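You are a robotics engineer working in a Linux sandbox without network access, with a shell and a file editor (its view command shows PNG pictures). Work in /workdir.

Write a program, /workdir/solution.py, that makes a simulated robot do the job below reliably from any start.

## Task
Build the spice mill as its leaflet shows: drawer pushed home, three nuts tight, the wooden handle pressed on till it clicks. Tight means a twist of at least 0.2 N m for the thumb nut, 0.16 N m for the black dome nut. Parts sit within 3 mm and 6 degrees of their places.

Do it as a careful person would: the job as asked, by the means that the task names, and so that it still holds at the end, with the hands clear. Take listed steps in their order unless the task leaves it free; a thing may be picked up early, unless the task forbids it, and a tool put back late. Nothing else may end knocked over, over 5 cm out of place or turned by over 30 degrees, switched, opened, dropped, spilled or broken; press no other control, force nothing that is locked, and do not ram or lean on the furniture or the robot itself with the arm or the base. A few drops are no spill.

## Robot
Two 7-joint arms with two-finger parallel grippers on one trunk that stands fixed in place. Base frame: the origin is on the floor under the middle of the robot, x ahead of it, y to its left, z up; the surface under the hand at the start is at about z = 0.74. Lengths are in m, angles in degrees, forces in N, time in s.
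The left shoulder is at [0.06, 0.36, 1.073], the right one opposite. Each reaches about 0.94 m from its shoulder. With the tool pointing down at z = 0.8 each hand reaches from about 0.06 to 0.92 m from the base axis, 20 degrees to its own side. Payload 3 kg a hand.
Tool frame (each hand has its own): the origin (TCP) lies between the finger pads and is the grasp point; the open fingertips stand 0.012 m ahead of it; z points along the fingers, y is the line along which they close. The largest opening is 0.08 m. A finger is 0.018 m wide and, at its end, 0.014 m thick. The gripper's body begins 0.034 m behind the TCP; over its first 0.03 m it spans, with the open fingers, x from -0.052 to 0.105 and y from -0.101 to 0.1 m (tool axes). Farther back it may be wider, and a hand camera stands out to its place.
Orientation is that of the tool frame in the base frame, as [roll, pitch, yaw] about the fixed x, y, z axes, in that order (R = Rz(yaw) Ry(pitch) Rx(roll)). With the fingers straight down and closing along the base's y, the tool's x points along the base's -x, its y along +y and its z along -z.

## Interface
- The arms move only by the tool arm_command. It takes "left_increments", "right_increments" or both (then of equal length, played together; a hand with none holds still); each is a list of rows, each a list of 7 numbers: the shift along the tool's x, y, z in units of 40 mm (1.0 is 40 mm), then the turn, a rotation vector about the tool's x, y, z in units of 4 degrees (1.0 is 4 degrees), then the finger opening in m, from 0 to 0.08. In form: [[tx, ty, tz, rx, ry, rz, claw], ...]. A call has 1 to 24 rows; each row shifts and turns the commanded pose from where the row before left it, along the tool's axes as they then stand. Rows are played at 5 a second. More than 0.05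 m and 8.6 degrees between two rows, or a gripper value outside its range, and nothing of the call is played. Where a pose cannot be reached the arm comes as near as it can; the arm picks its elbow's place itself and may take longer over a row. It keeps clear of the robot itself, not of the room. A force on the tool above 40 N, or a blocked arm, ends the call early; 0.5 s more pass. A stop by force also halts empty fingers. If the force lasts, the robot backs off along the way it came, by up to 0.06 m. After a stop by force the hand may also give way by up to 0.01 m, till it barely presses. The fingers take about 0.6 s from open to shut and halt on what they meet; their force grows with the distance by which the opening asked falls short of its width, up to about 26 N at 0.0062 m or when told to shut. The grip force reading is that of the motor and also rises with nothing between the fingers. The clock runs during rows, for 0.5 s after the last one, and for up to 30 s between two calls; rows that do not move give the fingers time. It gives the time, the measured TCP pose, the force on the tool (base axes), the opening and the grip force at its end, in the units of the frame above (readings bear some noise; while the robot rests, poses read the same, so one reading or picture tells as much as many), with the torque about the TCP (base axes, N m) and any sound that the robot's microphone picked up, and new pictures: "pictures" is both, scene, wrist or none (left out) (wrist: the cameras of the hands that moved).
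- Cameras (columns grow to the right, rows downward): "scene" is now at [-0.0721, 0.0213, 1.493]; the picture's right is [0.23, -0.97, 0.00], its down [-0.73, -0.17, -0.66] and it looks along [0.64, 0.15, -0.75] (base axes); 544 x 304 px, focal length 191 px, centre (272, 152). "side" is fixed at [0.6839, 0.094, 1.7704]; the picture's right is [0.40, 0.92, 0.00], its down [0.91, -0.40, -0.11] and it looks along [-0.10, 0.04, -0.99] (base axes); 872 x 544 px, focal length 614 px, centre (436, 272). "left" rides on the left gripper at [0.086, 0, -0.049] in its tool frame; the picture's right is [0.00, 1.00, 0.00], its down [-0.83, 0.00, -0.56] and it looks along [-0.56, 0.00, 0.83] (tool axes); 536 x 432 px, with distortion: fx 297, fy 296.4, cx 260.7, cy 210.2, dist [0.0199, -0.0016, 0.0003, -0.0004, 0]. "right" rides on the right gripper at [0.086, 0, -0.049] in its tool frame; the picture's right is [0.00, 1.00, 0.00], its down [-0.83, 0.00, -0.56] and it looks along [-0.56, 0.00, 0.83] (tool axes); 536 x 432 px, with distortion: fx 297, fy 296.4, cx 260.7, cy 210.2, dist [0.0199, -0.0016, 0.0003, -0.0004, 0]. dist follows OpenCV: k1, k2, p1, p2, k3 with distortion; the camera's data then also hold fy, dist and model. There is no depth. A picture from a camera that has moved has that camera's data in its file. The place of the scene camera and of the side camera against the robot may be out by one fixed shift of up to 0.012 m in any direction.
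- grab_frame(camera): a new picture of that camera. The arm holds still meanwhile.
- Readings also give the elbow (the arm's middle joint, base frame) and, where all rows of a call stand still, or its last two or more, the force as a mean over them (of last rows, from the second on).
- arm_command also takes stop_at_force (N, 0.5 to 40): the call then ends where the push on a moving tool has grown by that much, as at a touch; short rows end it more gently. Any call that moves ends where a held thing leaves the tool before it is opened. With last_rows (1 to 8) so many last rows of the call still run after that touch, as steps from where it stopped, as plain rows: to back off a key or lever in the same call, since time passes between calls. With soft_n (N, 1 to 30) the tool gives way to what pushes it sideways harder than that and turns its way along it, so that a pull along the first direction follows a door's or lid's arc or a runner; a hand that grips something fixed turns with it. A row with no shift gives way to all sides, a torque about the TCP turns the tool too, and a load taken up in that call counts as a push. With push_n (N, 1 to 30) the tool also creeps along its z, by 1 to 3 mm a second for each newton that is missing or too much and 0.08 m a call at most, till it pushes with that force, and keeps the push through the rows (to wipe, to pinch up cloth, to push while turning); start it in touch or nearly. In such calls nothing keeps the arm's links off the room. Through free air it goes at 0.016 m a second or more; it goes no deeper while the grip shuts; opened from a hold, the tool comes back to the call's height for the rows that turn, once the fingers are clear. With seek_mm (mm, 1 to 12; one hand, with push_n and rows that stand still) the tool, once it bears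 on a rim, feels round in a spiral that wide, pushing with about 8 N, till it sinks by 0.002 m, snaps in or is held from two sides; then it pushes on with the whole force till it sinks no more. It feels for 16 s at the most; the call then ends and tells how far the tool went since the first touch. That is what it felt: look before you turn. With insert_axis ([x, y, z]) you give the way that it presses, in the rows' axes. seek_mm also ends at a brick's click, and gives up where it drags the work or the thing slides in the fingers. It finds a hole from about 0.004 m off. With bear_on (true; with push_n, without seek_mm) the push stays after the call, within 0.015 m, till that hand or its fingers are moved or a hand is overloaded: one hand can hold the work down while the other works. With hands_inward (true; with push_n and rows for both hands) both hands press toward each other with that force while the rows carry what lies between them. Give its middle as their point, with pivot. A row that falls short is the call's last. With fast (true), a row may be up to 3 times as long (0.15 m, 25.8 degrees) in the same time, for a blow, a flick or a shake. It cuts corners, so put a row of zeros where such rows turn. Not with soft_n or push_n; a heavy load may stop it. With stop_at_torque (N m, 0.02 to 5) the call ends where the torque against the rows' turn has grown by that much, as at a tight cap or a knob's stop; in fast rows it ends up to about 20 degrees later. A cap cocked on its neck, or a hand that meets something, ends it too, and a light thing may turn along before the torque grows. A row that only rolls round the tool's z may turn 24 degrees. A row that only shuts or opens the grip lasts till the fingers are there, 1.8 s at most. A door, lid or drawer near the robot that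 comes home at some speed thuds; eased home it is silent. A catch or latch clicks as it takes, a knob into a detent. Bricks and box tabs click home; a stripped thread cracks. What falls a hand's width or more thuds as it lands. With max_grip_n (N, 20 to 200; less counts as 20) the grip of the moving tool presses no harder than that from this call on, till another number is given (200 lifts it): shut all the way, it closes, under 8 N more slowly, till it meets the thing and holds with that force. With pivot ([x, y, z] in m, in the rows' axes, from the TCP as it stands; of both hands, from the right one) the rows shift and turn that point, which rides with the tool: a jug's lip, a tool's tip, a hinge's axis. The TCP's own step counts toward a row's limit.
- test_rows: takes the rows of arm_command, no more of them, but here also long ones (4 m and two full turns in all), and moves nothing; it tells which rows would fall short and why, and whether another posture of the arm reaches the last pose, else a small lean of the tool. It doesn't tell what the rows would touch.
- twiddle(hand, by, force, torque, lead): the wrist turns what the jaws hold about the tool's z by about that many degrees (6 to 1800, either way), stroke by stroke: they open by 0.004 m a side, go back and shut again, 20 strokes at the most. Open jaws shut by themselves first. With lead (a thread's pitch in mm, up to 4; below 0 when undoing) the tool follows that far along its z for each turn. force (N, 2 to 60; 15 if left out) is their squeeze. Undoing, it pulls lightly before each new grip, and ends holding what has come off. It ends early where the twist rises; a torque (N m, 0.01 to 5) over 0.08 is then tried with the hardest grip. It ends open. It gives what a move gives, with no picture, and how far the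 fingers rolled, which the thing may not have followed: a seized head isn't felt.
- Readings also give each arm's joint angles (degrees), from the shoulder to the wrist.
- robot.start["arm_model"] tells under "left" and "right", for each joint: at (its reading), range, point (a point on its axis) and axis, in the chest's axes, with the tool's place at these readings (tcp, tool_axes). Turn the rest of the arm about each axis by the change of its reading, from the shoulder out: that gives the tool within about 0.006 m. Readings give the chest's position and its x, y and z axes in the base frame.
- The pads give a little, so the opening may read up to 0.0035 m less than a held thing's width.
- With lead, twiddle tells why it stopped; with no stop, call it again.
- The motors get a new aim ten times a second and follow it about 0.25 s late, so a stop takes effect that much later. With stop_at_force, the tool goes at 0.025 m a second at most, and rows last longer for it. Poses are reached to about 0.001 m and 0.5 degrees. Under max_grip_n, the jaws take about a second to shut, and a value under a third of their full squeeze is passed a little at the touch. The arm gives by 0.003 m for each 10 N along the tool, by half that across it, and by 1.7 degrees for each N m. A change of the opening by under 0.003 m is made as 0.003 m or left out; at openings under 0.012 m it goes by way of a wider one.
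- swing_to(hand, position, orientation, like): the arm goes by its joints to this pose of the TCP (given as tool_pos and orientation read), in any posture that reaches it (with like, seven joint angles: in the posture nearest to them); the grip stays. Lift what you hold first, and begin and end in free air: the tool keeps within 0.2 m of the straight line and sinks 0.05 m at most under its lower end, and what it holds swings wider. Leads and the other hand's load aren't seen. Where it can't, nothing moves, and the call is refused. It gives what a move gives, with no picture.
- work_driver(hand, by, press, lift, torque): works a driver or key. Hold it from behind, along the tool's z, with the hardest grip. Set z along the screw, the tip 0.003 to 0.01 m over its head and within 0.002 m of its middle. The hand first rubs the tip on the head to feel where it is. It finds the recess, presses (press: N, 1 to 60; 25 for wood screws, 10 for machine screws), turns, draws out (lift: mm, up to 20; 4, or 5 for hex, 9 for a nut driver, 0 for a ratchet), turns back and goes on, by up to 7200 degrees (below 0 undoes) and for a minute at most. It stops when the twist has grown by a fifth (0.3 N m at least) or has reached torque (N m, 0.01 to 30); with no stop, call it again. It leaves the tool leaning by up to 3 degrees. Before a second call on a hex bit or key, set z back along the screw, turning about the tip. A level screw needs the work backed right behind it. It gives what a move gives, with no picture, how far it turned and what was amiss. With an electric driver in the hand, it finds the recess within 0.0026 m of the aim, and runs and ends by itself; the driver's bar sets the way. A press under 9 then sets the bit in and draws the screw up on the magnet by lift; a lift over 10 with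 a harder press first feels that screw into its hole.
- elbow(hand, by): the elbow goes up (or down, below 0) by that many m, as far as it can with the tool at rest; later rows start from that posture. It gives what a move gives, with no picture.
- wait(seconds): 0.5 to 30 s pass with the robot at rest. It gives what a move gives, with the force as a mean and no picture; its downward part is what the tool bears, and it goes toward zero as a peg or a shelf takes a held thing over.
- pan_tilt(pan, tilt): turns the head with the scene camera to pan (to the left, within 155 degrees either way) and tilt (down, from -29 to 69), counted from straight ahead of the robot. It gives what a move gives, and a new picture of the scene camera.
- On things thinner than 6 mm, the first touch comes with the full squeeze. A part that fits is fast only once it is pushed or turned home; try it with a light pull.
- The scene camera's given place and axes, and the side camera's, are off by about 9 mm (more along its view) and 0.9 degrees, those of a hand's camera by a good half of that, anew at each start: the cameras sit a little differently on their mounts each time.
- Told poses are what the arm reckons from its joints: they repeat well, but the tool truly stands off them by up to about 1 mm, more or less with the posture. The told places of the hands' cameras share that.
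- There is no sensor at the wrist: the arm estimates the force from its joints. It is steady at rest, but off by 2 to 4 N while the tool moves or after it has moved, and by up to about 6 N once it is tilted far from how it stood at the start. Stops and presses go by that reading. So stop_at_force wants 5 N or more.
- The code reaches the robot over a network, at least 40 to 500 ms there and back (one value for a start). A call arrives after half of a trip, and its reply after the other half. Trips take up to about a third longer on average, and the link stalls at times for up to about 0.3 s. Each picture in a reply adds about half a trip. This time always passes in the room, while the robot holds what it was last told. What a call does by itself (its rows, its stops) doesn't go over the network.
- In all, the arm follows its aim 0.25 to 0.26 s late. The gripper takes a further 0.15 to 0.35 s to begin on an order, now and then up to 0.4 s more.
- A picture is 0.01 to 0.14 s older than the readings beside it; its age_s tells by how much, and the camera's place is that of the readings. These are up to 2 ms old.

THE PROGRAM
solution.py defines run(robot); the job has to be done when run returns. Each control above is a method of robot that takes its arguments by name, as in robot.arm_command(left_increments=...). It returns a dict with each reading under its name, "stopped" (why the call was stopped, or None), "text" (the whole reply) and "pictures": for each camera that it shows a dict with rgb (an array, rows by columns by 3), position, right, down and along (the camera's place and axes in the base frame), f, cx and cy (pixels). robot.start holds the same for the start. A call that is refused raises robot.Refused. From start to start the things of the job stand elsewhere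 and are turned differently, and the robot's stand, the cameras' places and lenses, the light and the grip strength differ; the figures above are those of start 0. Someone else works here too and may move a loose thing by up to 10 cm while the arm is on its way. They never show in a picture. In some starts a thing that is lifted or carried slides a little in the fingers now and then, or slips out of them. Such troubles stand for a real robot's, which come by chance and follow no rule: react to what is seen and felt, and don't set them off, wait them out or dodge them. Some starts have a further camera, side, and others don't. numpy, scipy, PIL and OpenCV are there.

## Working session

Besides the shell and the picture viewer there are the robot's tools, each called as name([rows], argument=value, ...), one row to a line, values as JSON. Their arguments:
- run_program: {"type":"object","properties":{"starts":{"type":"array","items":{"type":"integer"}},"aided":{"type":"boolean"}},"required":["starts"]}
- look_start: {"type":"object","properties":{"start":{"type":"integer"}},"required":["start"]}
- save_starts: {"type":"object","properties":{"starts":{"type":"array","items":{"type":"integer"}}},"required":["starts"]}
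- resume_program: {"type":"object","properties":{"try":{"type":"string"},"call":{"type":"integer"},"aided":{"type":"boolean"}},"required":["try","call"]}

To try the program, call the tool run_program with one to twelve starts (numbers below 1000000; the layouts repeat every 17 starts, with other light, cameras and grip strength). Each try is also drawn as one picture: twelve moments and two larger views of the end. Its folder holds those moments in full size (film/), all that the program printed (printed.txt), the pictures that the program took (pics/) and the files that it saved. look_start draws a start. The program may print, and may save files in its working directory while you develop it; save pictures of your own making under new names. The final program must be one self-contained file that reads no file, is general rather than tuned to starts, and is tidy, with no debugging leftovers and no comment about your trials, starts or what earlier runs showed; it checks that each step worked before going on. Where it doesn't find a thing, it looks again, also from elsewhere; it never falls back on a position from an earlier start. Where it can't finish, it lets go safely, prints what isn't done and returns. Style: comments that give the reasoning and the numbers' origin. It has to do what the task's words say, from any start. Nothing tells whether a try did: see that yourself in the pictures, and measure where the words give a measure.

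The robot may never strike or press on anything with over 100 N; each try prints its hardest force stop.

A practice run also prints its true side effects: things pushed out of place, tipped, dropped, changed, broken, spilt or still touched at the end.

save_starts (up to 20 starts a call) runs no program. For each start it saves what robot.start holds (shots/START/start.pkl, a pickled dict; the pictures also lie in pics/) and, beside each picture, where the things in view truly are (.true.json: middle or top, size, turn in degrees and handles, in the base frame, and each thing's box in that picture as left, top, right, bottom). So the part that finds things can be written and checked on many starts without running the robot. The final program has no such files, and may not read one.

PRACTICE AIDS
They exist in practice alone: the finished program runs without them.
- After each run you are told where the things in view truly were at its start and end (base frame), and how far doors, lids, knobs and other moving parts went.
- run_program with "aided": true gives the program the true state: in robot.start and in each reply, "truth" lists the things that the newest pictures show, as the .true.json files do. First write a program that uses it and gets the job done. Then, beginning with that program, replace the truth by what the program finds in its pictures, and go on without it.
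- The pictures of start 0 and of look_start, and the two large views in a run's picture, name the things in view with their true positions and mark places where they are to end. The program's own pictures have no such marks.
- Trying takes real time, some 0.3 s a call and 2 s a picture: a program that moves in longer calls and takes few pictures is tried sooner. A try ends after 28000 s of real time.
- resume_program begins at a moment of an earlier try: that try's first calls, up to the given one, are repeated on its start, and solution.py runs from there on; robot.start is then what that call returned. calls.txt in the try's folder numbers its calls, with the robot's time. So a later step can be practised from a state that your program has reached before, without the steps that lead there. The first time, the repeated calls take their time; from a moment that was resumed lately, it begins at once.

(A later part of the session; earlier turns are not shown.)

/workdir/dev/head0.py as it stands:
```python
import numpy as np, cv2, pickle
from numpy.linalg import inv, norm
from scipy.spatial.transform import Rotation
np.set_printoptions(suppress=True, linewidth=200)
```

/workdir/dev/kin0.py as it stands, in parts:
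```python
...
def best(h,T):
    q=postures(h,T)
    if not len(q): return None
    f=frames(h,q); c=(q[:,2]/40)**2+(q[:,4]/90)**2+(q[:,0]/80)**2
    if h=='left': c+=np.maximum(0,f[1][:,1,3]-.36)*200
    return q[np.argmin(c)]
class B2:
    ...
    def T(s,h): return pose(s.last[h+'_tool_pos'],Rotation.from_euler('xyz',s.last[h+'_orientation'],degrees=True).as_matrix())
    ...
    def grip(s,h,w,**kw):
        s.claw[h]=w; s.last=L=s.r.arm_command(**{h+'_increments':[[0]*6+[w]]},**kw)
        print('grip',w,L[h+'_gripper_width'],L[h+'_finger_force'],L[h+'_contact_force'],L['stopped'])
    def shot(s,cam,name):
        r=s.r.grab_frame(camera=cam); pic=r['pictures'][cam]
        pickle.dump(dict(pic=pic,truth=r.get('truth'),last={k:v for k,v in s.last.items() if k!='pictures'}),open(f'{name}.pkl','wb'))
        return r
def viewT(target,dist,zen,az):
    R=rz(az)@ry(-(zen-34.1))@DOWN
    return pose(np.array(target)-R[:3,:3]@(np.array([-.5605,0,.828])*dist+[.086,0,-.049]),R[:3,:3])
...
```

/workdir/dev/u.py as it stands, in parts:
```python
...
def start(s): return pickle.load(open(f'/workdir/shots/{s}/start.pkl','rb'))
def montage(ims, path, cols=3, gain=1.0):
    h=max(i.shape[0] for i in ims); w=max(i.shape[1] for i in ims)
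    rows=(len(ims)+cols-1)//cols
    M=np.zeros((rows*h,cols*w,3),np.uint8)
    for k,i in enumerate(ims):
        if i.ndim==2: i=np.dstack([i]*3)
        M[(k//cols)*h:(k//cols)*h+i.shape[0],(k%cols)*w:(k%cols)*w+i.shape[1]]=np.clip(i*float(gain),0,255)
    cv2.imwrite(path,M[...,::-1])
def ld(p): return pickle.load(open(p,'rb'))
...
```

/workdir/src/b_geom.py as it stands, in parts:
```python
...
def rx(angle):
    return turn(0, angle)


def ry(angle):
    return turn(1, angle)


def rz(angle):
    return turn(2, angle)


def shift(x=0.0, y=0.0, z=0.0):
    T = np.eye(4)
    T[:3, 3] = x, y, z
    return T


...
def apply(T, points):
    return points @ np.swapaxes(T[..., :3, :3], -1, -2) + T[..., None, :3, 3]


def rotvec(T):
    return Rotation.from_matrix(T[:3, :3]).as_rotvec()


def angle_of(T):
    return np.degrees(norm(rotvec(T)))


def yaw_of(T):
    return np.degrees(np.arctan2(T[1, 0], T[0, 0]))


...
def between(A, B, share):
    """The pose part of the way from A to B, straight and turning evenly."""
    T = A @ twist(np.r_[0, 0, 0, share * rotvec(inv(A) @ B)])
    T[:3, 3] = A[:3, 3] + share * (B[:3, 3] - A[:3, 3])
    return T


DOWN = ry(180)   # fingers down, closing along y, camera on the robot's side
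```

View /workdir/shots/4/pics/000_side.png

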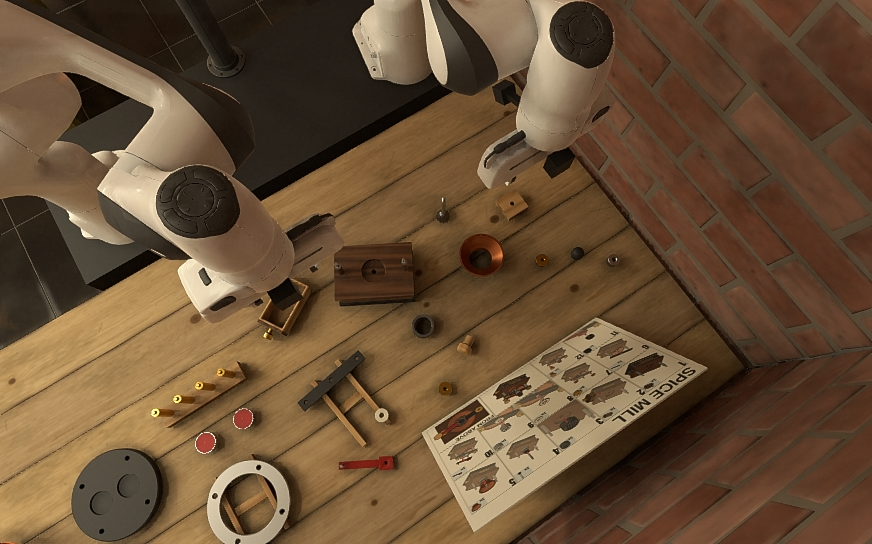

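```bash
cd /workdir/dev; cat > h1.py <<'EOF'
TRU={}
def show(b,*names,cam='side'):
    r=b.r.grab_frame(camera=cam)
    for t in r['truth']:
        TRU.setdefault(t['name'],t); 
        if t['name']!='thumb nut': TRU[t['name']]=t
    C=P('mill case')
    for t in r['truth']:
        if t['name'] in names: print('   TRUE',t['name'],t['centre'],t['yaw'],t['tilt'],'in case',np.round(apply(inv(C),np.array([t['centre']]))[0]*1e3,1))
    return r
def P(name):
    t=TRU[name]; return shift(*t['centre'][:2],t['foot_top_z'][0])@rz(t['yaw'])
def mm(x=0,y=0,z=0): return shift(x/1e3,y/1e3,z/1e3)
def pick(b,h,G,w,up=.06,lift=.12):
    b.swing(h,shift(z=up+.05)@G); b.grip(h,w); b.line(h,G@shift(z=-.02)); b.line(h,G,step=.006,hold=2,stop_at_force=8); b.grip(h,0); b.line(h,shift(z=lift)@G)
def still(b,h,n=1,**kw):
    b.last=L=b.r.arm_command(**{h+'_increments':[[0]*6+[b.claw[h]]]*n},**kw)
    print('still',L[h+'_tool_pos'],L[h+'_contact_force'],L[h+'_ft_torque'],L[h+'_gripper_width'],L['stopped'],'|',extra(L))
def extra(L):
    return ' / '.join(l for l in L['text'].split('\n') if not l.startswith(('left_','right_','chest','head','t:','left joints','right joints')))[:400]
_line=B2.line
def line(s,h,T,claw=None,step=.02,ang=6,hold=0,**kw):
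    A=s.T(h); n=int(max(1,np.ceil(norm(T[:3,3]-A[:3,3])/step),np.ceil(angle_of(inv(A)@T)/ang)))
    if claw is not None: s.claw[h]=claw
    Q=[between(A,T,i/n) for i in range(n+1)]+[T]*hold
    rows=[list((inv(a)@b)[:3,3]/.04)+list(np.degrees(rotvec(inv(a)@b))/4)+[s.claw[h]] for a,b in zip(Q,Q[1:])]
    for i in range(0,len(rows),24):
        s.last=s.r.arm_command(**{h+'_increments':rows[i:i+24]},**kw)
        if s.last['stopped']: break
    E=s.T(h)[:3,3]-T[:3,3]; L=s.last
    if kw or L['stopped']: print('line',np.round(E*1e3,1),L[h+'_contact_force'],L[h+'_ft_torque'],L[h+'_gripper_width'],'|',extra(L))
    return L
B2.line=line
def swing(s,h,T):
    q=best(h,T)
    s.last=s.r.swing_to(hand=h,position=list(T[:3,3]),orientation=list(Rotation.from_matrix(T[:3,:3]).as_euler('xyz',degrees=True)),like=list(q))
    if s.last['stopped']: print('swing',s.last['stopped'])
B2.swing=swing
PARK={'left':shift(.35,.38,1.15)@DOWN,'right':shift(.35,-.4,1.15)@DOWN}
EOF
cat > t5.py <<'EOF'
def run(robot):
    b=B2(robot); show(b)
    for t in robot.start['truth']: TRU[t['name']]=t
    b.swing('left',PARK['left'])
    h='right'; C=P('mill case'); D=P('mill drawer')
    g=mm(30,0,29)@ry(20)@rz(180)@DOWN
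    print('DRAWER'); pick(b,h,D@g,.075)
    show(b,'mill drawer')
    b.swing(h,C@mm(155,0,70)@g); b.line(h,C@mm(155,0,13)@g,hold=2); b.shot(h,'dr0'); show(b,'mill drawer')
    b.line(h,C@mm(75,0,13)@g,step=.005,stop_at_force=8,hold=1); show(b,'mill drawer','mill case')
    b.grip(h,.075); b.line(h,C@mm(130,0,50)@g); b.grip(h,0)
    p=mm(0,0,33)@ry(20)@rz(180)@DOWN
    b.line(h,C@mm(165,0,0)@p,hold=1)
    for f in (6,12):
        b.line(h,C@mm(90,0,0)@p,step=.004,stop_at_force=f); show(b,'mill drawer','mill case')
    b.line(h,C@mm(150,0,40)@p); b.shot(h,'dr1'); b.line(h,C@mm(150,0,150)@p)
    print('RING'); C=P('mill case'); R=P('grinding ring')
    g=mm(z=20)@DOWN
    pick(b,h,shift(*R[:3,3])@g,.07,lift=.16)
    G=shift(*C[:3,3])@rz(yaw_of(C)+140)@mm(z=58)@g
    b.swing(h,mm(z=90)@G); b.line(h,mm(z=12)@G,hold=2); b.shot(h,'ring0'); show(b,'grinding ring')
    b.line(h,mm(z=-4)@G,step=.002,stop_at_force=6,hold=1); show(b,'grinding ring')
    still(b,h,2,push_n=8,seek_mm=4); show(b,'grinding ring')
    b.grip(h,.06); b.line(h,mm(z=100)@G); show(b,'grinding ring','mill case'); b.shot(h,'ring1')
    b.swing(h,PARK[h]); h='left'
    print('SPINDLE'); S=P('mill spindle')
    g=mm(z=92)@DOWN
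    G=S@g; b.swing(h,mm(z=80)@G); b.grip(h,.04); b.line(h,mm(z=15)@G,hold=2); b.shot(h,'sp0'); b.line(h,G,hold=2); b.grip(h,0); b.line(h,mm(z=130)@G); show(b,'mill spindle')
    G=C@rz(90)@mm(z=53)@g
    b.swing(h,mm(z=80)@G); b.line(h,mm(z=32)@G,hold=2); b.shot(h,'sp1'); show(b,'mill spindle')
    b.line(h,mm(z=-4)@G,step=.003,stop_at_force=6,hold=1); show(b,'mill spindle')
    still(b,h,2,push_n=8,seek_mm=4); show(b,'mill spindle')
    b.grip(h,.04); b.line(h,mm(z=60)@G); show(b,'mill spindle','grinding ring','mill case'); b.shot(h,'sp2')
EOF
cat > mk.sh <<'EOF'
#!/bin/sh
cd /workdir/dev; cat head0.py ../src/b_geom.py kin0.py h1.py $1 > ../solution.py
EOF
chmod +x mk.sh; ./mk.sh t5.py
```

```text
(no output)
```

run_program(starts=[4], aided=true)

```text
start 4: the program ran to its end; ended at 139 s after 65 calls; force stops 0; side effects: none; picture: runs/008_start4/film.png
truly, at the start (base frame, m): mill case middle [0.484, 0.02, 0.802], turned -120.0 degrees; mill drawer middle [0.44, -0.174, 0.758], turned -59.0 degrees; grinding ring middle [0.623, 0.046, 0.751], turned -143.0 degrees; mill spindle middle [0.445, 0.212, 0.792], turned -26.0 degrees; copper hopper middle [0.569, 0.223, 0.76], turned -116.0 degrees; bridge bar middle [0.616, -0.161, 0.758], turned -81.0 degrees; nylon washer middle [0.725, -0.115, 0.756], turned -81.0 degrees; steel collar middle [0.724, 0.455, 0.748], turned -14.0 degrees; red crank middle [0.784, -0.188, 0.751], turned -120.0 degrees; thumb nut middle [0.642, 0.329, 0.747], turned -89.0 degrees; thumb nut middle [0.75, 0.015, 0.747], turned -37.0 degrees; black dome nut middle [0.67, 0.402, 0.751], turned -59.0 degrees; wooden crank handle middle [0.702, 0.098, 0.753], turned 118.0 degrees; spindle holder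 middle [0.505, 0.35, 0.749], turned -90.0 degrees; brass post middle [0.5, -0.319, 0.787], turned -90.0 degrees; mill parts rest middle [0.67, -0.153, 0.747], turned -81.0 degrees
truly, at the end (base frame, m): mill case middle [0.49, 0.03, 0.802], turned -119.0 degrees; mill drawer middle [0.475, 0.003, 0.77], turned -119.0 degrees; grinding ring middle [0.491, 0.029, 0.807], turned -119.0 degrees; mill spindle middle [0.49, 0.03, 0.843], turned -16.0 degrees; copper hopper middle [0.569, 0.223, 0.76], turned -116.0 degrees; bridge bar middle [0.616, -0.161, 0.758], turned -81.0 degrees; nylon washer middle [0.725, -0.115, 0.756], turned -81.0 degrees; steel collar middle [0.724, 0.455, 0.748], turned -14.0 degrees; red crank middle [0.784, -0.188, 0.751], turned -120.0 degrees; thumb nut middle [0.642, 0.329, 0.747], turned -89.0 degrees; thumb nut middle [0.75, 0.015, 0.747], turned -37.0 degrees; black dome nut middle [0.67, 0.402, 0.751], turned -59.0 degrees; wooden crank handle middle [0.702, 0.098, 0.753], turned 118.0 degrees; mill parts rest middle [0.67, -0.153, 0.747], turned -81.0 degrees; spindle holder middle [0.505, 0.35, 0.749], turned -90.0 degrees; brass post middle [0.5, -0.319, 0.787], turned -90.0 degrees
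as much as was asked; the commanded pose now lies on the row's line, as far along as the tool got
   TRUE mill case [0.49, 0.03, 0.802] -119.0 0 in case [ 0.  0. 62.]
   TRUE mill drawer [0.475, 0.004, 0.77] -119.0 0 in case [30.  -0.5 30. ]
RING
grip 0.07 0.0705 0.0 [-2.0, -0.3, 0.7] None
line [ 0.1 -0.3  0.2] [-1.1, 0.6, 0.6] [-0.16, 0.05, -0.04] 0.0705 | 
grip 0 0.0449 42.1 [-0.4, 0.7, 0.5] None
   TRUE grinding ring [0.491, 0.03, 0.821] -122.0 0 in case [-0.5  0.9 81. ]
line [0.5 0.  2.8] [-1.1, 1.0, 0.7] [-0.29, 0.03, -0.01] 0.0449 | stopped in row 10 (right hand): the force on the tool changed by as much as was asked; the commanded pose now lies on the row's line, as far along as the tool got
   TRUE grinding ring [0.491, 0.03, 0.807] -122.0 0 in case [-0.5  0.9 67. ]
still [0.4907, 0.0288, 0.8166] [-2.9, 1.0, 0.2] [-0.02, -0.24, -0.24] 0.0447 stopped in row 2 (right hand): it sank and bears again, or is held from two sides; the commanded pose is now the measured one | the right tool went since the first touch: [-0.0001, -0.0015, 0.0] / stopped in row 2 (right hand): it sank and bears again, or is held from two sides; the commanded pose is now the measured one
   TRUE grinding ring [0.491, 0.029, 0.807] -119.0 0 in case [ 0.4  1.4 67. ]
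grip 0.06 0.0597 0.0 [-2.7, 0.5, 0.2] None
   TRUE mill case [0.49, 0.03, 0.802] -119.0 0 in case [ 0.  0. 62.]
   TRUE grinding ring [0.491, 0.029, 0.807] -119.0 0 in case [ 0.4  1.4 67. ]
SPINDLE
grip 0.04 0.04 0.1 [-0.7, 2.1, -1.3] None
grip 0 0.0066 42.0 [0.2, 0.1, -0.9] None
   TRUE mill spindle [0.445, 0.211, 0.921] -26.0 0 in case [-136.5 -127.1  181. ]
   TRUE mill spindle [0.49, 0.029, 0.877] -29.0 1 in case [  0.9   0.5 137. ]
line [ 0.4 -0.1  2.1] [0.4, -0.4, 0.4] [0.06, 0.07, 0.02] 0.0066 | stopped in row 14 (left hand): the force on the tool changed by as much as was asked; the commanded pose now lies on the row's line, as far along as the tool got
   TRUE mill spindle [0.49, 0.029, 0.843] -29.0 1 in case [  0.9   0.5 103. ]
still [0.491, 0.0301, 0.8814] [-1.9, 3.2, 5.3] [-0.14, -0.18, -0.1] 0.0069 None | the left tool went since the first touch: [0.0003, 0.0004, -0.0016]
   TRUE mill spindle [0.49, 0.03, 0.843] -16.0 1 in case [  0.   0. 103.]
grip 0.04 0.0399 0.1 [-1.0, 1.6, -0.6] None
   TRUE mill case [0.49, 0.03, 0.802] -119.0 0 in case [ 0.  0. 62.]
   TRUE grinding ring [0.491, 0.029, 0.807] -119.0 0 in case [ 0.4  1.4 67. ]
   TRUE mill spindle [0.49, 0.03, 0.843] -16.0 0 in case [  0.   0. 103.]
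```

```bash
cd /workdir; head -24 runs/008_start4/printed.txt | cut -c1-330; cd dev; python -c "
from u import *
montage([ld(f'../runs/008_start4/{n}.pkl')['pic']['rgb'][::-1,::-1] for n in 'dr0 dr1 ring0 ring1 sp0 sp1'.split()],'../pics/a.png',3,1.5)"
```

```text
DRAWER
grip 0.075 0.075 0.0 [-2.3, 1.4, 0.8] None
line [ 1.2 -1.  -0.1] [-0.7, 0.7, 1.3] [-0.38, -0.03, 0.02] 0.075 | 
grip 0 0.0556 41.8 [-0.4, 1.0, 1.5] None
   TRUE mill drawer [0.439, -0.172, 0.878] -59.0 0 in case [188.8  57.  138. ]
   TRUE mill drawer [0.406, -0.114, 0.771] -120.0 0 in case [155.   -0.5  31. ]
line [-0.3 -0.1  0.7] [-1.2, 0.6, -0.1] [-0.22, -0.23, 0.12] 0.0556 | 
   TRUE mill case [0.484, 0.02, 0.802] -120.0 0 in case [ 0.  0. 62.]
   TRUE mill drawer [0.446, -0.044, 0.772] -120.0 0 in case [74.4 -0.9 32. ]
grip 0.075 0.0747 0.1 [-1.2, 0.6, 0.6] None
grip 0 0.0 32.2 [-1.0, -0.3, 1.0] None
line [ -8.8 -14.2  -1.5] [-2.1, 1.2, 0.2] [-0.18, -0.17, -0.08] 0.0 | stopped in row 17 (right hand): the force on the tool changed by as much as was asked; the commanded pose now lies on the row's line, as far along as the tool got
   TRUE mill case [0.484, 0.021, 0.802] -120.0 0 in case [-0.  0. 62.]
   TRUE mill drawer [0.469, -0.006, 0.77] -120.0 0 in case [30.9  0.5 30. ]
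line [-3.9 -7.2 -0.5] [-1.6, 0.9, 1.0] [-0.1, -0.14, 0.11] 0.0 | stopped in row 5 (right hand): the force on the tool changed by as much as was asked; the commanded pose now lies on the row's line, as far along as the tool got
   TRUE mill case [0.49, 0.03, 0.802] -119.0 0 in case [ 0.  0. 62.]
   TRUE mill drawer [0.475, 0.004, 0.77] -119.0 0 in case [30.  -0.5 30. ]
RING
grip 0.07 0.0705 0.0 [-2.0, -0.3, 0.7] None
line [ 0.1 -0.3  0.2] [-1.1, 0.6, 0.6] [-0.16, 0.05, -0.04] 0.0705 | 
grip 0 0.0449 42.1 [-0.4, 0.7, 0.5] None
   TRUE grinding ring [0.491, 0.03, 0.821] -122.0 0 in case [-0.5  0.9 81. ]
line [0.5 0.  2.8] [-1.1, 1.0, 0.7] [-0.29, 0.03, -0.01] 0.0449 | stopped in row 10 (right hand): the force on the tool changed by as much as was asked; the commanded pose now lies on the row's line, as far along as the tool got
   TRUE grinding ring [0.491, 0.03, 0.807] -122.0 0 in case [-0.5  0.9 67. ]
```

View /workdir/pics/a.png

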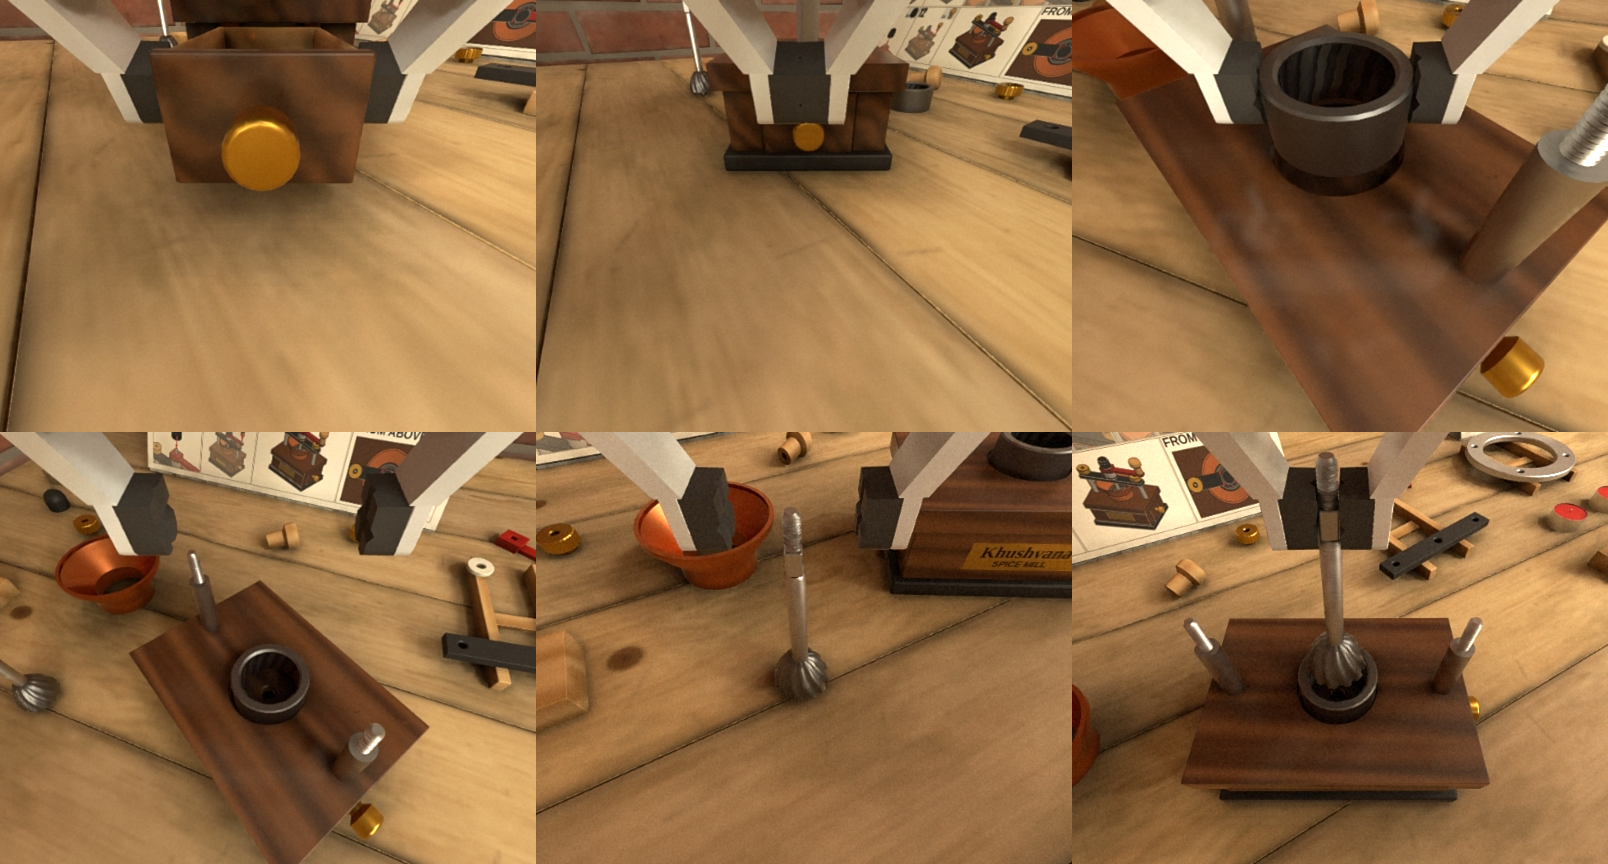

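```bash
cd /workdir/dev
cat > t6.py <<'EOF'
def tw(b,h,**kw):
    b.last=L=b.r.twiddle(hand=h,**kw); b.claw[h]=L[h+'_gripper_width']
    print('twiddle',kw,L['t'],L[h+'_tool_pos'],L[h+'_orientation'],L[h+'_gripper_width'],'|',extra(L))
def run(robot):
    b=B2(robot); h='left'; b.claw[h]=.04; b.claw['right']=.06; b.swing(h,PARK[h]); show(b)
    C=P('mill case'); H=shift(*P('copper hopper')[:3,3])
    print('HOPPER'); g=mm(0,-45,40)@rx(36)@DOWN
    G=H@rz(180)@g@rz(180)
    b.swing(h,mm(z=100)@G); b.grip(h,.02); b.line(h,G@mm(z=-30),hold=1); b.line(h,G,step=.005,hold=2,stop_at_force=8); b.grip(h,0); b.line(h,mm(z=200)@G); show(b,'copper hopper')
    g=inv(shift(*TRU['copper hopper']['centre'])@mm(z=-20))@b.T(h)
    G=shift(*C[:3,3])@rz(yaw_of(C)+90)@mm(z=64)@g
    G=shift(*C[:3,3])@rz(yaw_of(C)+180)@mm(z=64)@g
    b.swing(h,mm(z=130)@G); b.line(h,mm(z=22)@G,hold=2); b.shot(h,'hop0'); show(b,'copper hopper')
    b.line(h,mm(z=-4)@G,step=.003,stop_at_force=6,hold=1); show(b,'copper hopper')
    b.grip(h,.02); b.line(h,b.T(h)@mm(z=-30)); b.line(h,mm(z=60)@b.T(h)); show(b,'copper hopper','mill case','mill spindle');b.shot(h,'hop1')
    b.swing(h,PARK[h]); h='right'
    print('BAR'); B=P('bridge bar'); C=P('mill case'); g=mm(40,0,13)@rz(180)@DOWN
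    pick(b,h,B@g,.04,lift=.2); show(b,'bridge bar'); 
    G=C@mm(z=104)@g
    b.swing(h,mm(z=80)@G); b.line(h,mm(z=58)@G,hold=2); b.shot(h,'bar0'); show(b,'bridge bar')
    b.line(h,mm(z=-3)@G,step=.003,stop_at_force=6,hold=1); show(b,'bridge bar','mill spindle'); b.shot(h,'bar1')
EOF
./mk.sh t6.py
```

```text
(no output)
```

resume_program(try="008_start4", call=65, aided=true)

```text
start 4: the program ran to its end; ended at 208 s after 35 calls; force stops 0; side effects: ml bridge is still touched; picture: runs/009_start4/film.png
truly, at the start (base frame, m): mill case middle [0.484, 0.02, 0.802], turned -120.0 degrees; mill drawer middle [0.44, -0.174, 0.758], turned -59.0 degrees; grinding ring middle [0.623, 0.046, 0.751], turned -143.0 degrees; mill spindle middle [0.445, 0.212, 0.792], turned -26.0 degrees; copper hopper middle [0.569, 0.223, 0.76], turned -116.0 degrees; bridge bar middle [0.616, -0.161, 0.758], turned -81.0 degrees; nylon washer middle [0.725, -0.115, 0.756], turned -81.0 degrees; steel collar middle [0.724, 0.455, 0.748], turned -14.0 degrees; red crank middle [0.784, -0.188, 0.751], turned -120.0 degrees; thumb nut middle [0.642, 0.329, 0.747], turned -89.0 degrees; thumb nut middle [0.75, 0.015, 0.747], turned -37.0 degrees; black dome nut middle [0.67, 0.402, 0.751], turned -59.0 degrees; wooden crank handle middle [0.702, 0.098, 0.753], turned 118.0 degrees; spindle holder middle [0.505, 0.35, 0.749], turned -90.0 degrees; brass post middle [0.5, -0.319, 0.787], turned -90.0 degrees; mill parts rest middle [0.67, -0.153, 0.747], turned -81.0 degrees
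truly, at the end (base frame, m): mill case middle [0.49, 0.03, 0.802], turned -119.0 degrees; mill drawer middle [0.475, 0.003, 0.77], turned -119.0 degrees; grinding ring middle [0.489, 0.029, 0.807], turned -119.0 degrees; mill spindle middle [0.49, 0.03, 0.843], turned -16.0 degrees; copper hopper middle [0.489, 0.029, 0.824], turned -55.0 degrees; bridge bar middle [0.49, 0.03, 0.849], turned -120.0 degrees; nylon washer middle [0.725, -0.115, 0.756], turned -81.0 degrees; steel collar middle [0.724, 0.455, 0.748], turned -14.0 degrees; red crank middle [0.784, -0.188, 0.751], turned -120.0 degrees; thumb nut middle [0.642, 0.329, 0.747], turned -89.0 degrees; thumb nut middle [0.75, 0.015, 0.747], turned -37.0 degrees; black dome nut middle [0.67, 0.402, 0.751], turned -59.0 degrees; wooden crank handle middle [0.702, 0.098, 0.753], turned 118.0 degrees; mill parts rest middle [0.67, -0.153, 0.747], turned -81.0 degrees; brass post middle [0.5, -0.319, 0.787], turned -90.0 degrees; brass post middle [0.5, -0.363, 0.787], turned -90.0 degrees
HOPPER
grip 0.02 0.0199 0.1 [-1.2, 1.2, 0.7] None
line [-0.2 -0.3  0.6] [-1.2, 2.6, -1.2] [-0.43, -0.04, 0.12] 0.0199 | 
grip 0 0.0058 42.3 [-1.4, 2.9, -1.4] None
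   TRUE copper hopper [0.569, 0.223, 0.96] -116.0 1 in case [-207.1  -24.5  220. ]
   TRUE copper hopper [0.488, 0.029, 0.846] -56.0 1 in case [  1.8  -1.3 106. ]
line [ 0.1 -0.4  4.2] [0.1, -1.2, 0.9] [-0.05, 0.03, 0.02] 0.0058 | stopped in row 10 (left hand): the force on the tool changed by as much as was asked; the commanded pose now lies on the row's line, as far along as the tool got
   TRUE copper hopper [0.489, 0.029, 0.824] -55.0 0 in case [ 1.4 -0.4 84. ]
grip 0.02 0.0199 0.2 [0.6, -1.2, 0.8] None
   TRUE mill case [0.49, 0.03, 0.802] -119.0 0 in case [ 0.  0. 62.]
   TRUE mill spindle [0.49, 0.03, 0.843] -16.0 0 in case [  0.   0. 103.]
   TRUE copper hopper [0.489, 0.029, 0.824] -55.0 0 in case [ 1.4 -0.4 84. ]
BAR
grip 0.04 0.0398 0.0 [-1.0, -0.3, 0.4] None
line [-0.6 -0.3 -0.5] [-2.4, 1.1, 1.4] [-0.26, 0.0, -0.09] 0.0398 | 
grip 0 0.0216 42.6 [-2.4, 1.3, 1.6] None
   TRUE bridge bar [0.617, -0.162, 0.958] -81.0 0 in case [106.4 204.2 218. ]
   TRUE bridge bar [0.49, 0.029, 0.906] -120.0 0 in case [  0.9   0.5 166. ]
line [ 0.3 -0.   3.7] [-0.3, 0.4, 0.7] [0.06, -0.05, 0.01] 0.0216 | stopped in row 22 (right hand): the force on the tool changed by as much as was asked; the commanded pose now lies on the row's line, as far along as the tool got
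   TRUE mill spindle [0.49, 0.03, 0.843] -16.0 0 in case [  0.   0. 103.]
   TRUE bridge bar [0.49, 0.03, 0.849] -120.0 0 in case [  0.   0. 109.]
```

```bash
cd /workdir/dev; tail -2 ../runs/009_start4/calls.txt; python -c "
from u import *
montage([ld(f'../runs/009_start4/{n}.pkl')['pic']['rgb'][::-1,::-1] for n in 'hop0 hop1 bar0 bar1'.split()],'../pics/a.png',2,1.5)"
```

```text
99 207.2 s grab_frame
100 207.9 s grab_frame
```

View /workdir/pics/a.png

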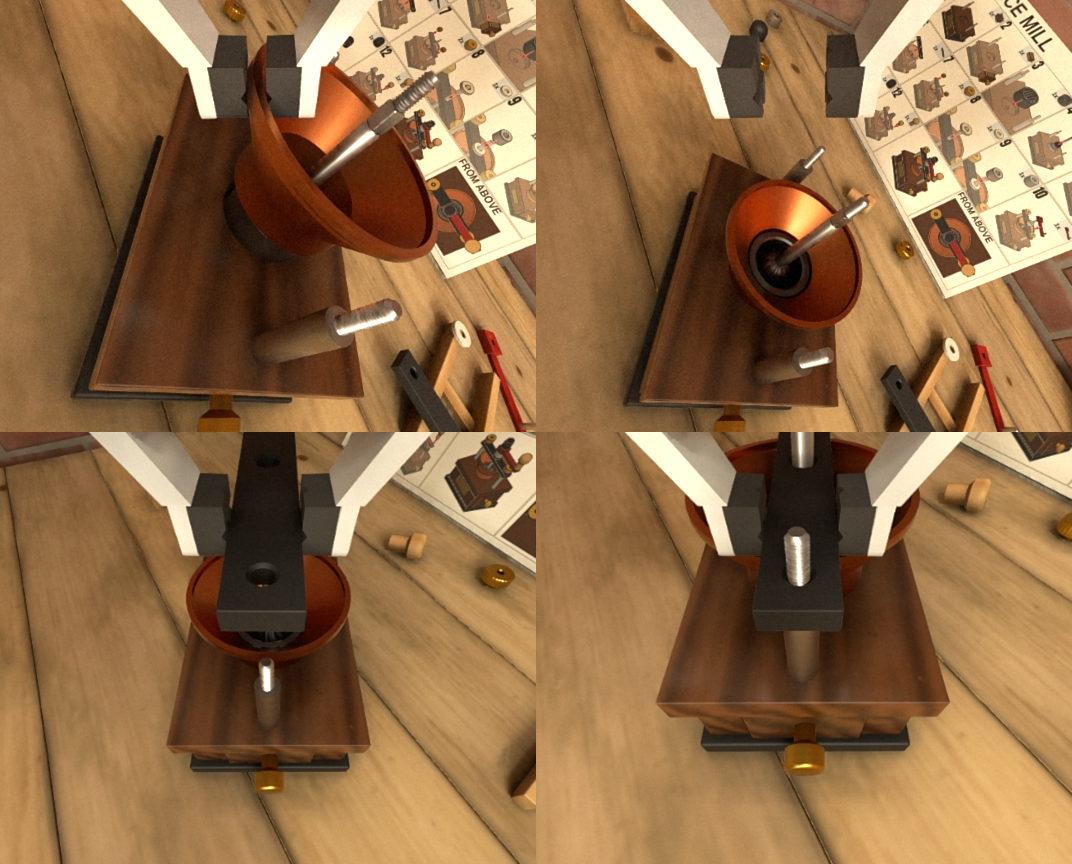

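```bash
cd /workdir/dev; cat >> h1.py <<'EOF'
def tw(b,h,**kw):
    b.last=L=b.r.twiddle(hand=h,**kw); b.claw[h]=L[h+'_gripper_width']
    print('twiddle',kw,L['t'],L[h+'_tool_pos'],L[h+'_orientation'],L[h+'_gripper_width'],'|',extra(L))
EOF
cat > t7.py <<'EOF'
def run(robot):
    b=B2(robot); h='right'; b.claw[h]=0; b.claw['left']=.02
    b.grip(h,.035); b.line(h,mm(z=80)@b.T(h)); show(b,'bridge bar')
    C=P('mill case'); g=mm(z=17)@DOWN
    pick(b,h,shift(.75,.015,.74)@rz(25)@g,.045,lift=.18)
    G=shift(*(C@mm(64,0,125))[:3,3])@rz(61)@g
    b.swing(h,mm(z=50)@G); b.line(h,mm(z=6)@G,hold=2); b.shot(h,'tn0'); show(b,'thumb nut')
    b.line(h,mm(z=-10)@G,step=.002,stop_at_force=6,hold=1); show(b,'thumb nut')
    tw(b,h,by=360,lead=1,torque=.25); show(b,'thumb nut'); b.shot(h,'tn1')
    tw(b,h,by=1800,lead=1,torque=.25); show(b,'thumb nut','mill case'); b.shot(h,'tn2')
EOF
./mk.sh t7.py
```

```text
(no output)
```

resume_program(try="009_start4", call=100, aided=true)

```text
start 4: the program ran to its end; ended at 339 s after 21 calls; force stops 0; side effects: none; picture: runs/010_start4/film.png
truly, at the start (base frame, m): mill case middle [0.484, 0.02, 0.802], turned -120.0 degrees; mill drawer middle [0.44, -0.174, 0.758], turned -59.0 degrees; grinding ring middle [0.623, 0.046, 0.751], turned -143.0 degrees; mill spindle middle [0.445, 0.212, 0.792], turned -26.0 degrees; copper hopper middle [0.569, 0.223, 0.76], turned -116.0 degrees; bridge bar middle [0.616, -0.161, 0.758], turned -81.0 degrees; nylon washer middle [0.725, -0.115, 0.756], turned -81.0 degrees; steel collar middle [0.724, 0.455, 0.748], turned -14.0 degrees; red crank middle [0.784, -0.188, 0.751], turned -120.0 degrees; thumb nut middle [0.642, 0.329, 0.747], turned -89.0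 degrees; thumb nut middle [0.75, 0.015, 0.747], turned -37.0 degrees; black dome nut middle [0.67, 0.402, 0.751], turned -59.0 degrees; wooden crank handle middle [0.702, 0.098, 0.753], turned 118.0 degrees; spindle holder middle [0.505, 0.35, 0.749], turned -90.0 degrees; brass post middle [0.5, -0.319, 0.787], turned -90.0 degrees; mill parts rest middle [0.67, -0.153, 0.747], turned -81.0 degrees
truly, at the end (base frame, m): mill case middle [0.49, 0.03, 0.802], turned -119.0 degrees; mill drawer middle [0.475, 0.003, 0.77], turned -119.0 degrees; grinding ring middle [0.489, 0.029, 0.807], turned -119.0 degrees; mill spindle middle [0.49, 0.03, 0.843], turned -16.0 degrees; copper hopper middle [0.489, 0.029, 0.824], turned -55.0 degrees; bridge bar middle [0.49, 0.029, 0.849], turned -120.0 degrees; nylon washer middle [0.725, -0.115, 0.756], turned -81.0 degrees; steel collar middle [0.724, 0.455, 0.748], turned -14.0 degrees; red crank middle [0.784, -0.188, 0.751], turned -120.0 degrees; thumb nut middle [0.642, 0.329, 0.747], turned -89.0 degrees; thumb nut middle [0.459, -0.025, 0.863], turned 15.0 degrees; black dome nut middle [0.67, 0.402, 0.751], turned -59.0 degrees; wooden crank handle middle [0.702, 0.098, 0.753], turned 118.0 degrees; mill parts rest middle [0.67, -0.153, 0.747], turned -81.0 degrees; brass post middle [0.5, -0.319, 0.787], turned -90.0 degrees; brass post middle [0.5, -0.363, 0.787], turned -90.0 degrees
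grip 0.035 0.0347 0.1 [-1.0, -0.1, 1.5] None
   TRUE bridge bar [0.49, 0.03, 0.849] -119.0 0 in case [  0.   0. 109.]
grip 0.045 0.0445 0.1 [-0.9, 0.2, -0.2] None
line [ 0.3 -0.1 -0.5] [-1.3, -1.0, 0.3] [-0.03, -0.05, 0.0] 0.0445 | 
grip 0 0.0261 42.2 [-2.4, 0.7, 1.0] None
   TRUE thumb nut [0.642, 0.329, 0.747] -89.0 0 in case [-335.2  -12.     7. ]
   TRUE thumb nut [0.458, -0.026, 0.879] -1.0 0 in case [ 64.5  -0.8 139. ]
line [0.3 0.4 3.6] [-0.9, -0.2, 1.5] [0.03, -0.07, 0.11] 0.0261 | stopped in row 8 (right hand): the force on the tool changed by as much as was asked; the commanded pose now lies on the row's line, as far along as the tool got
   TRUE thumb nut [0.642, 0.329, 0.747] -89.0 0 in case [-335.2  -12.     7. ]
   TRUE thumb nut [0.459, -0.025, 0.866] -2.0 0 in case [ 63.1  -0.4 126. ]
twiddle {'by': 360, 'lead': 1, 'torque': 0.25} 266.9 [0.4593, -0.025, 0.8738] [179.8, -0.2, -119.2] 0.0414 | fingers rolled: 360.0 / strokes: 4
   TRUE thumb nut [0.642, 0.329, 0.747] -89.0 0 in case [-335.2  -12.     7. ]
   TRUE thumb nut [0.459, -0.025, 0.865] -2.0 0 in case [ 63.1  -0.4 125. ]
twiddle {'by': 1800, 'lead': 1, 'torque': 0.25} 336.9 [0.4591, -0.0252, 0.8714] [-179.1, -0.1, 80.2] 0.0413 | fingers rolled: 1060.0 / strokes: 7
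   TRUE mill case [0.49, 0.03, 0.802] -119.0 0 in case [ 0.  0. 62.]
   TRUE thumb nut [0.642, 0.329, 0.747] -89.0 0 in case [-335.2  -12.     7. ]
   TRUE thumb nut [0.459, -0.025, 0.863] 15.0 0 in case [ 63.1  -0.4 123. ]
```

```bash
cd /workdir/dev; tail -1 ../runs/010_start4/calls.txt
cat > t8.py <<'EOF'
def run(robot):
    b=B2(robot); h='right'; b.claw[h]=.0413; b.claw['left']=.02; show(b)
    tw(b,h,by=1800,lead=1,torque=.25); show(b,'thumb nut','mill case'); b.shot(h,'tn2')
    b.line(h,mm(z=80)@b.T(h))
    C=P('mill case'); g=mm(z=13)@DOWN
    print('WASHER')
    pick(b,h,shift(.725,-.115,.754)@rz(9)@g,.045,lift=.19)
    G=shift(*(C@mm(0,0,113))[:3,3])@rz(-29)@g
    b.swing(h,mm(z=80)@G); b.line(h,mm(z=50)@G,hold=2); b.shot(h,'wa0'); show(b,'nylon washer')
    b.line(h,mm(z=14)@G,step=.002,stop_at_force=6,hold=1); show(b,'nylon washer'); b.shot(h,'wa1')
    b.grip(h,.04); b.line(h,mm(z=80)@G); show(b,'nylon washer'); b.shot(h,'wa2')
    b.swing(h,PARK[h]); h='left'
    for n,p in (('dn',(.67,.402,.75)),('co',(.724,.455,.748))):
        b.swing(h,viewT(p,.17,50,10)); b.shot(h,n+'_a')
        b.swing(h,viewT(p,.15,15,10)); b.shot(h,n+'_b')
    for i,(az,zen) in enumerate(((-20,20),(20,45),(-60,45),(60,40))):
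        b.swing(h,viewT((.702,.098,.753),.2,zen,az)); b.shot(h,f'hd{i}')
EOF
./mk.sh t8.py
```

```text
121 338.1 s grab_frame
```

resume_program(try="010_start4", call=121, aided=true)

```text
start 4: the program ran to its end; ended at 476 s after 39 calls; force stops 1, the hardest at 40 N; side effects: none; picture: runs/011_start4/film.png
truly, at the start (base frame, m): mill case middle [0.484, 0.02, 0.802], turned -120.0 degrees; mill drawer middle [0.44, -0.174, 0.758], turned -59.0 degrees; grinding ring middle [0.623, 0.046, 0.751], turned -143.0 degrees; mill spindle middle [0.445, 0.212, 0.792], turned -26.0 degrees; copper hopper middle [0.569, 0.223, 0.76], turned -116.0 degrees; bridge bar middle [0.616, -0.161, 0.758], turned -81.0 degrees; nylon washer middle [0.725, -0.115, 0.756], turned -81.0 degrees; steel collar middle [0.724, 0.455, 0.748], turned -14.0 degrees; red crank middle [0.784, -0.188, 0.751], turned -120.0 degrees; thumb nut middle [0.642, 0.329, 0.747], turned -89.0 degrees; thumb nut middle [0.75, 0.015, 0.747], turned -37.0 degrees; black dome nut middle [0.67, 0.402, 0.751], turned -59.0 degrees; wooden crank handle middle [0.702, 0.098, 0.753], turned 118.0 degrees; spindle holder middle [0.505, 0.35, 0.749], turned -90.0 degrees; brass post middle [0.5, -0.319, 0.787], turned -90.0 degrees; mill parts rest middle [0.67, -0.153, 0.747], turned -81.0 degrees
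truly, at the end (base frame, m): mill case middle [0.489, 0.03, 0.802], turned -120.0 degrees; mill drawer middle [0.474, 0.003, 0.77], turned -120.0 degrees; grinding ring middle [0.489, 0.029, 0.807], turned -119.0 degrees; mill spindle middle [0.489, 0.03, 0.843], turned -16.0 degrees; copper hopper middle [0.489, 0.029, 0.824], turned -55.0 degrees; bridge bar middle [0.49, 0.029, 0.849], turned -120.0 degrees; nylon washer middle [0.49, 0.029, 0.855], turned -119.0 degrees; steel collar middle [0.724, 0.455, 0.748], turned -14.0 degrees; red crank middle [0.784, -0.188, 0.751], turned -120.0 degrees; thumb nut middle [0.642, 0.329, 0.747], turned -89.0 degrees; thumb nut middle [0.458, -0.025, 0.86], turned -19.0 degrees; black dome nut middle [0.67, 0.402, 0.751], turned -59.0 degrees; wooden crank handle middle [0.702, 0.098, 0.753], turned 118.0 degrees; spice mill leaflet middle [0.893, 0.14, 0.873], turned -91.0 degrees; mill parts rest middle [0.67, -0.153, 0.747], turned -81.0 degrees; spindle holder middle [0.505, 0.35, 0.749], turned -90.0 degrees
twiddle {'by': 1800, 'lead': 1, 'torque': 0.25} 411.3 [0.4588, -0.0249, 0.8712] [179.8, -0.5, -126.0] 0.0408 | fingers rolled: 724.0 / strokes: 7 / stopped: the twist at the wrist rose to the torque asked for
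   TRUE mill case [0.489, 0.03, 0.802] -120.0 0 in case [ 0.  0. 62.]
   TRUE thumb nut [0.642, 0.329, 0.747] -89.0 0 in case [-335.4  -17.     7. ]
   TRUE thumb nut [0.458, -0.025, 0.86] -19.0 0 in case [ 63.1   0.7 120. ]
WASHER
grip 0.045 0.0449 0.0 [-1.6, 0.5, -0.1] None
line [-0.3 -0.7 -0.1] [-1.1, -0.8, 0.4] [-0.13, -0.03, 0.09] 0.0449 | 
grip 0 0.0246 42.9 [-1.1, -0.8, 0.4] None
   TRUE nylon washer [0.49, 0.03, 0.906] -120.0 0 in case [ -0.5   0.9 166. ]
line [ 0.8 -0.6  0.5] [-0.9, -0.5, 0.9] [-0.02, 0.02, 0.06] 0.0246 | 
   TRUE nylon washer [0.49, 0.029, 0.87] -119.0 0 in case [  0.4   1.4 130. ]
grip 0.04 0.0396 0.0 [-0.6, -0.5, 1.0] None
   TRUE nylon washer [0.49, 0.029, 0.855] -119.0 0 in case [  0.4   1.4 115. ]
swing stopped (left hand): the force on the tool passed its limit at 40 N (the readings are from after the stop); the commanded pose is now the measured one
```

```bash
cd /workdir/dev; tail -18 ../runs/011_start4/calls.txt | tr '\n' ';'; python -c "
from u import *
montage([ld(f'../runs/011_start4/{n}.pkl')['pic']['rgb'][::-1,::-1] for n in 'wa0 wa1 dn_a dn_b co_a co_b hd1 hd2 hd3'.split()],'../pics/a.png',3,1.5)
for n in 'dn_a dn_b co_a co_b hd0 hd1 hd2 hd3'.split(): l=ld(f'../runs/011_start4/{n}.pkl')['last']; print(n,l['stopped'] is not None,l['left_tool_pos'],l['left_joint angles'],l['left_elbow'])"
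```

```text
143 444.2 s grab_frame;144 447.5 s swing_to;145 450.8 s swing_to;146 451.3 s grab_frame;147 454.1 s swing_to;148 454.6 s grab_frame;149 457.2 s swing_to;150 457.7 s grab_frame;151 459.7 s swing_to;152 460.1 s grab_frame;153 462.7 s swing_to;154 463.1 s grab_frame;155 465.8 s swing_to;156 466.2 s grab_frame;157 470.2 s swing_to;158 470.7 s grab_frame;159 475.5 s swing_to;160 476.0 s grab_frame;dn_a False [0.637, 0.396, 0.8357] [2.3, 24.2, -5.3, 131.7, 0.6, 8.5, 7.0] [0.2651, 0.36, 1.3271]
dn_b False [0.6961, 0.4066, 0.8201] [6.7, 45.8, -14.2, 86.9, 12.8, 68.1, -1.9] [0.3429, 0.3471, 1.236]
co_a False [0.6904, 0.449, 0.8343] [6.3, 31.9, -12.6, 118.8, 19.3, 14.5, -11.7] [0.296, 0.3521, 1.2991]
co_b True [0.7115, 0.4519, 0.826] [7.4, 36.3, -15.0, 110.3, 17.1, 24.5, -7.3] [0.312, 0.3491, 1.28]
hd0 False [0.7047, 0.0967, 0.8726] [18.3, 48.2, 5.6, 73.1, -4.0, 73.0, 4.1] [0.3329, 0.2609, 1.2229]
hd1 False [0.6571, 0.0813, 0.8628] [25.5, 31.7, 0.3, 108.4, -15.0, 33.2, 57.7] [0.2729, 0.258, 1.2989]
hd2 False [0.6777, 0.1388, 0.8625] [14.2, 31.2, 5.0, 109.8, 8.6, 31.1, -48.6] [0.285, 0.296, 1.3008]
hd3 False [0.6826, 0.0654, 0.8663] [23.6, 38.3, 3.3, 94.0, -10.8, 47.9, 93.7] [0.2972, 0.251, 1.27]
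```

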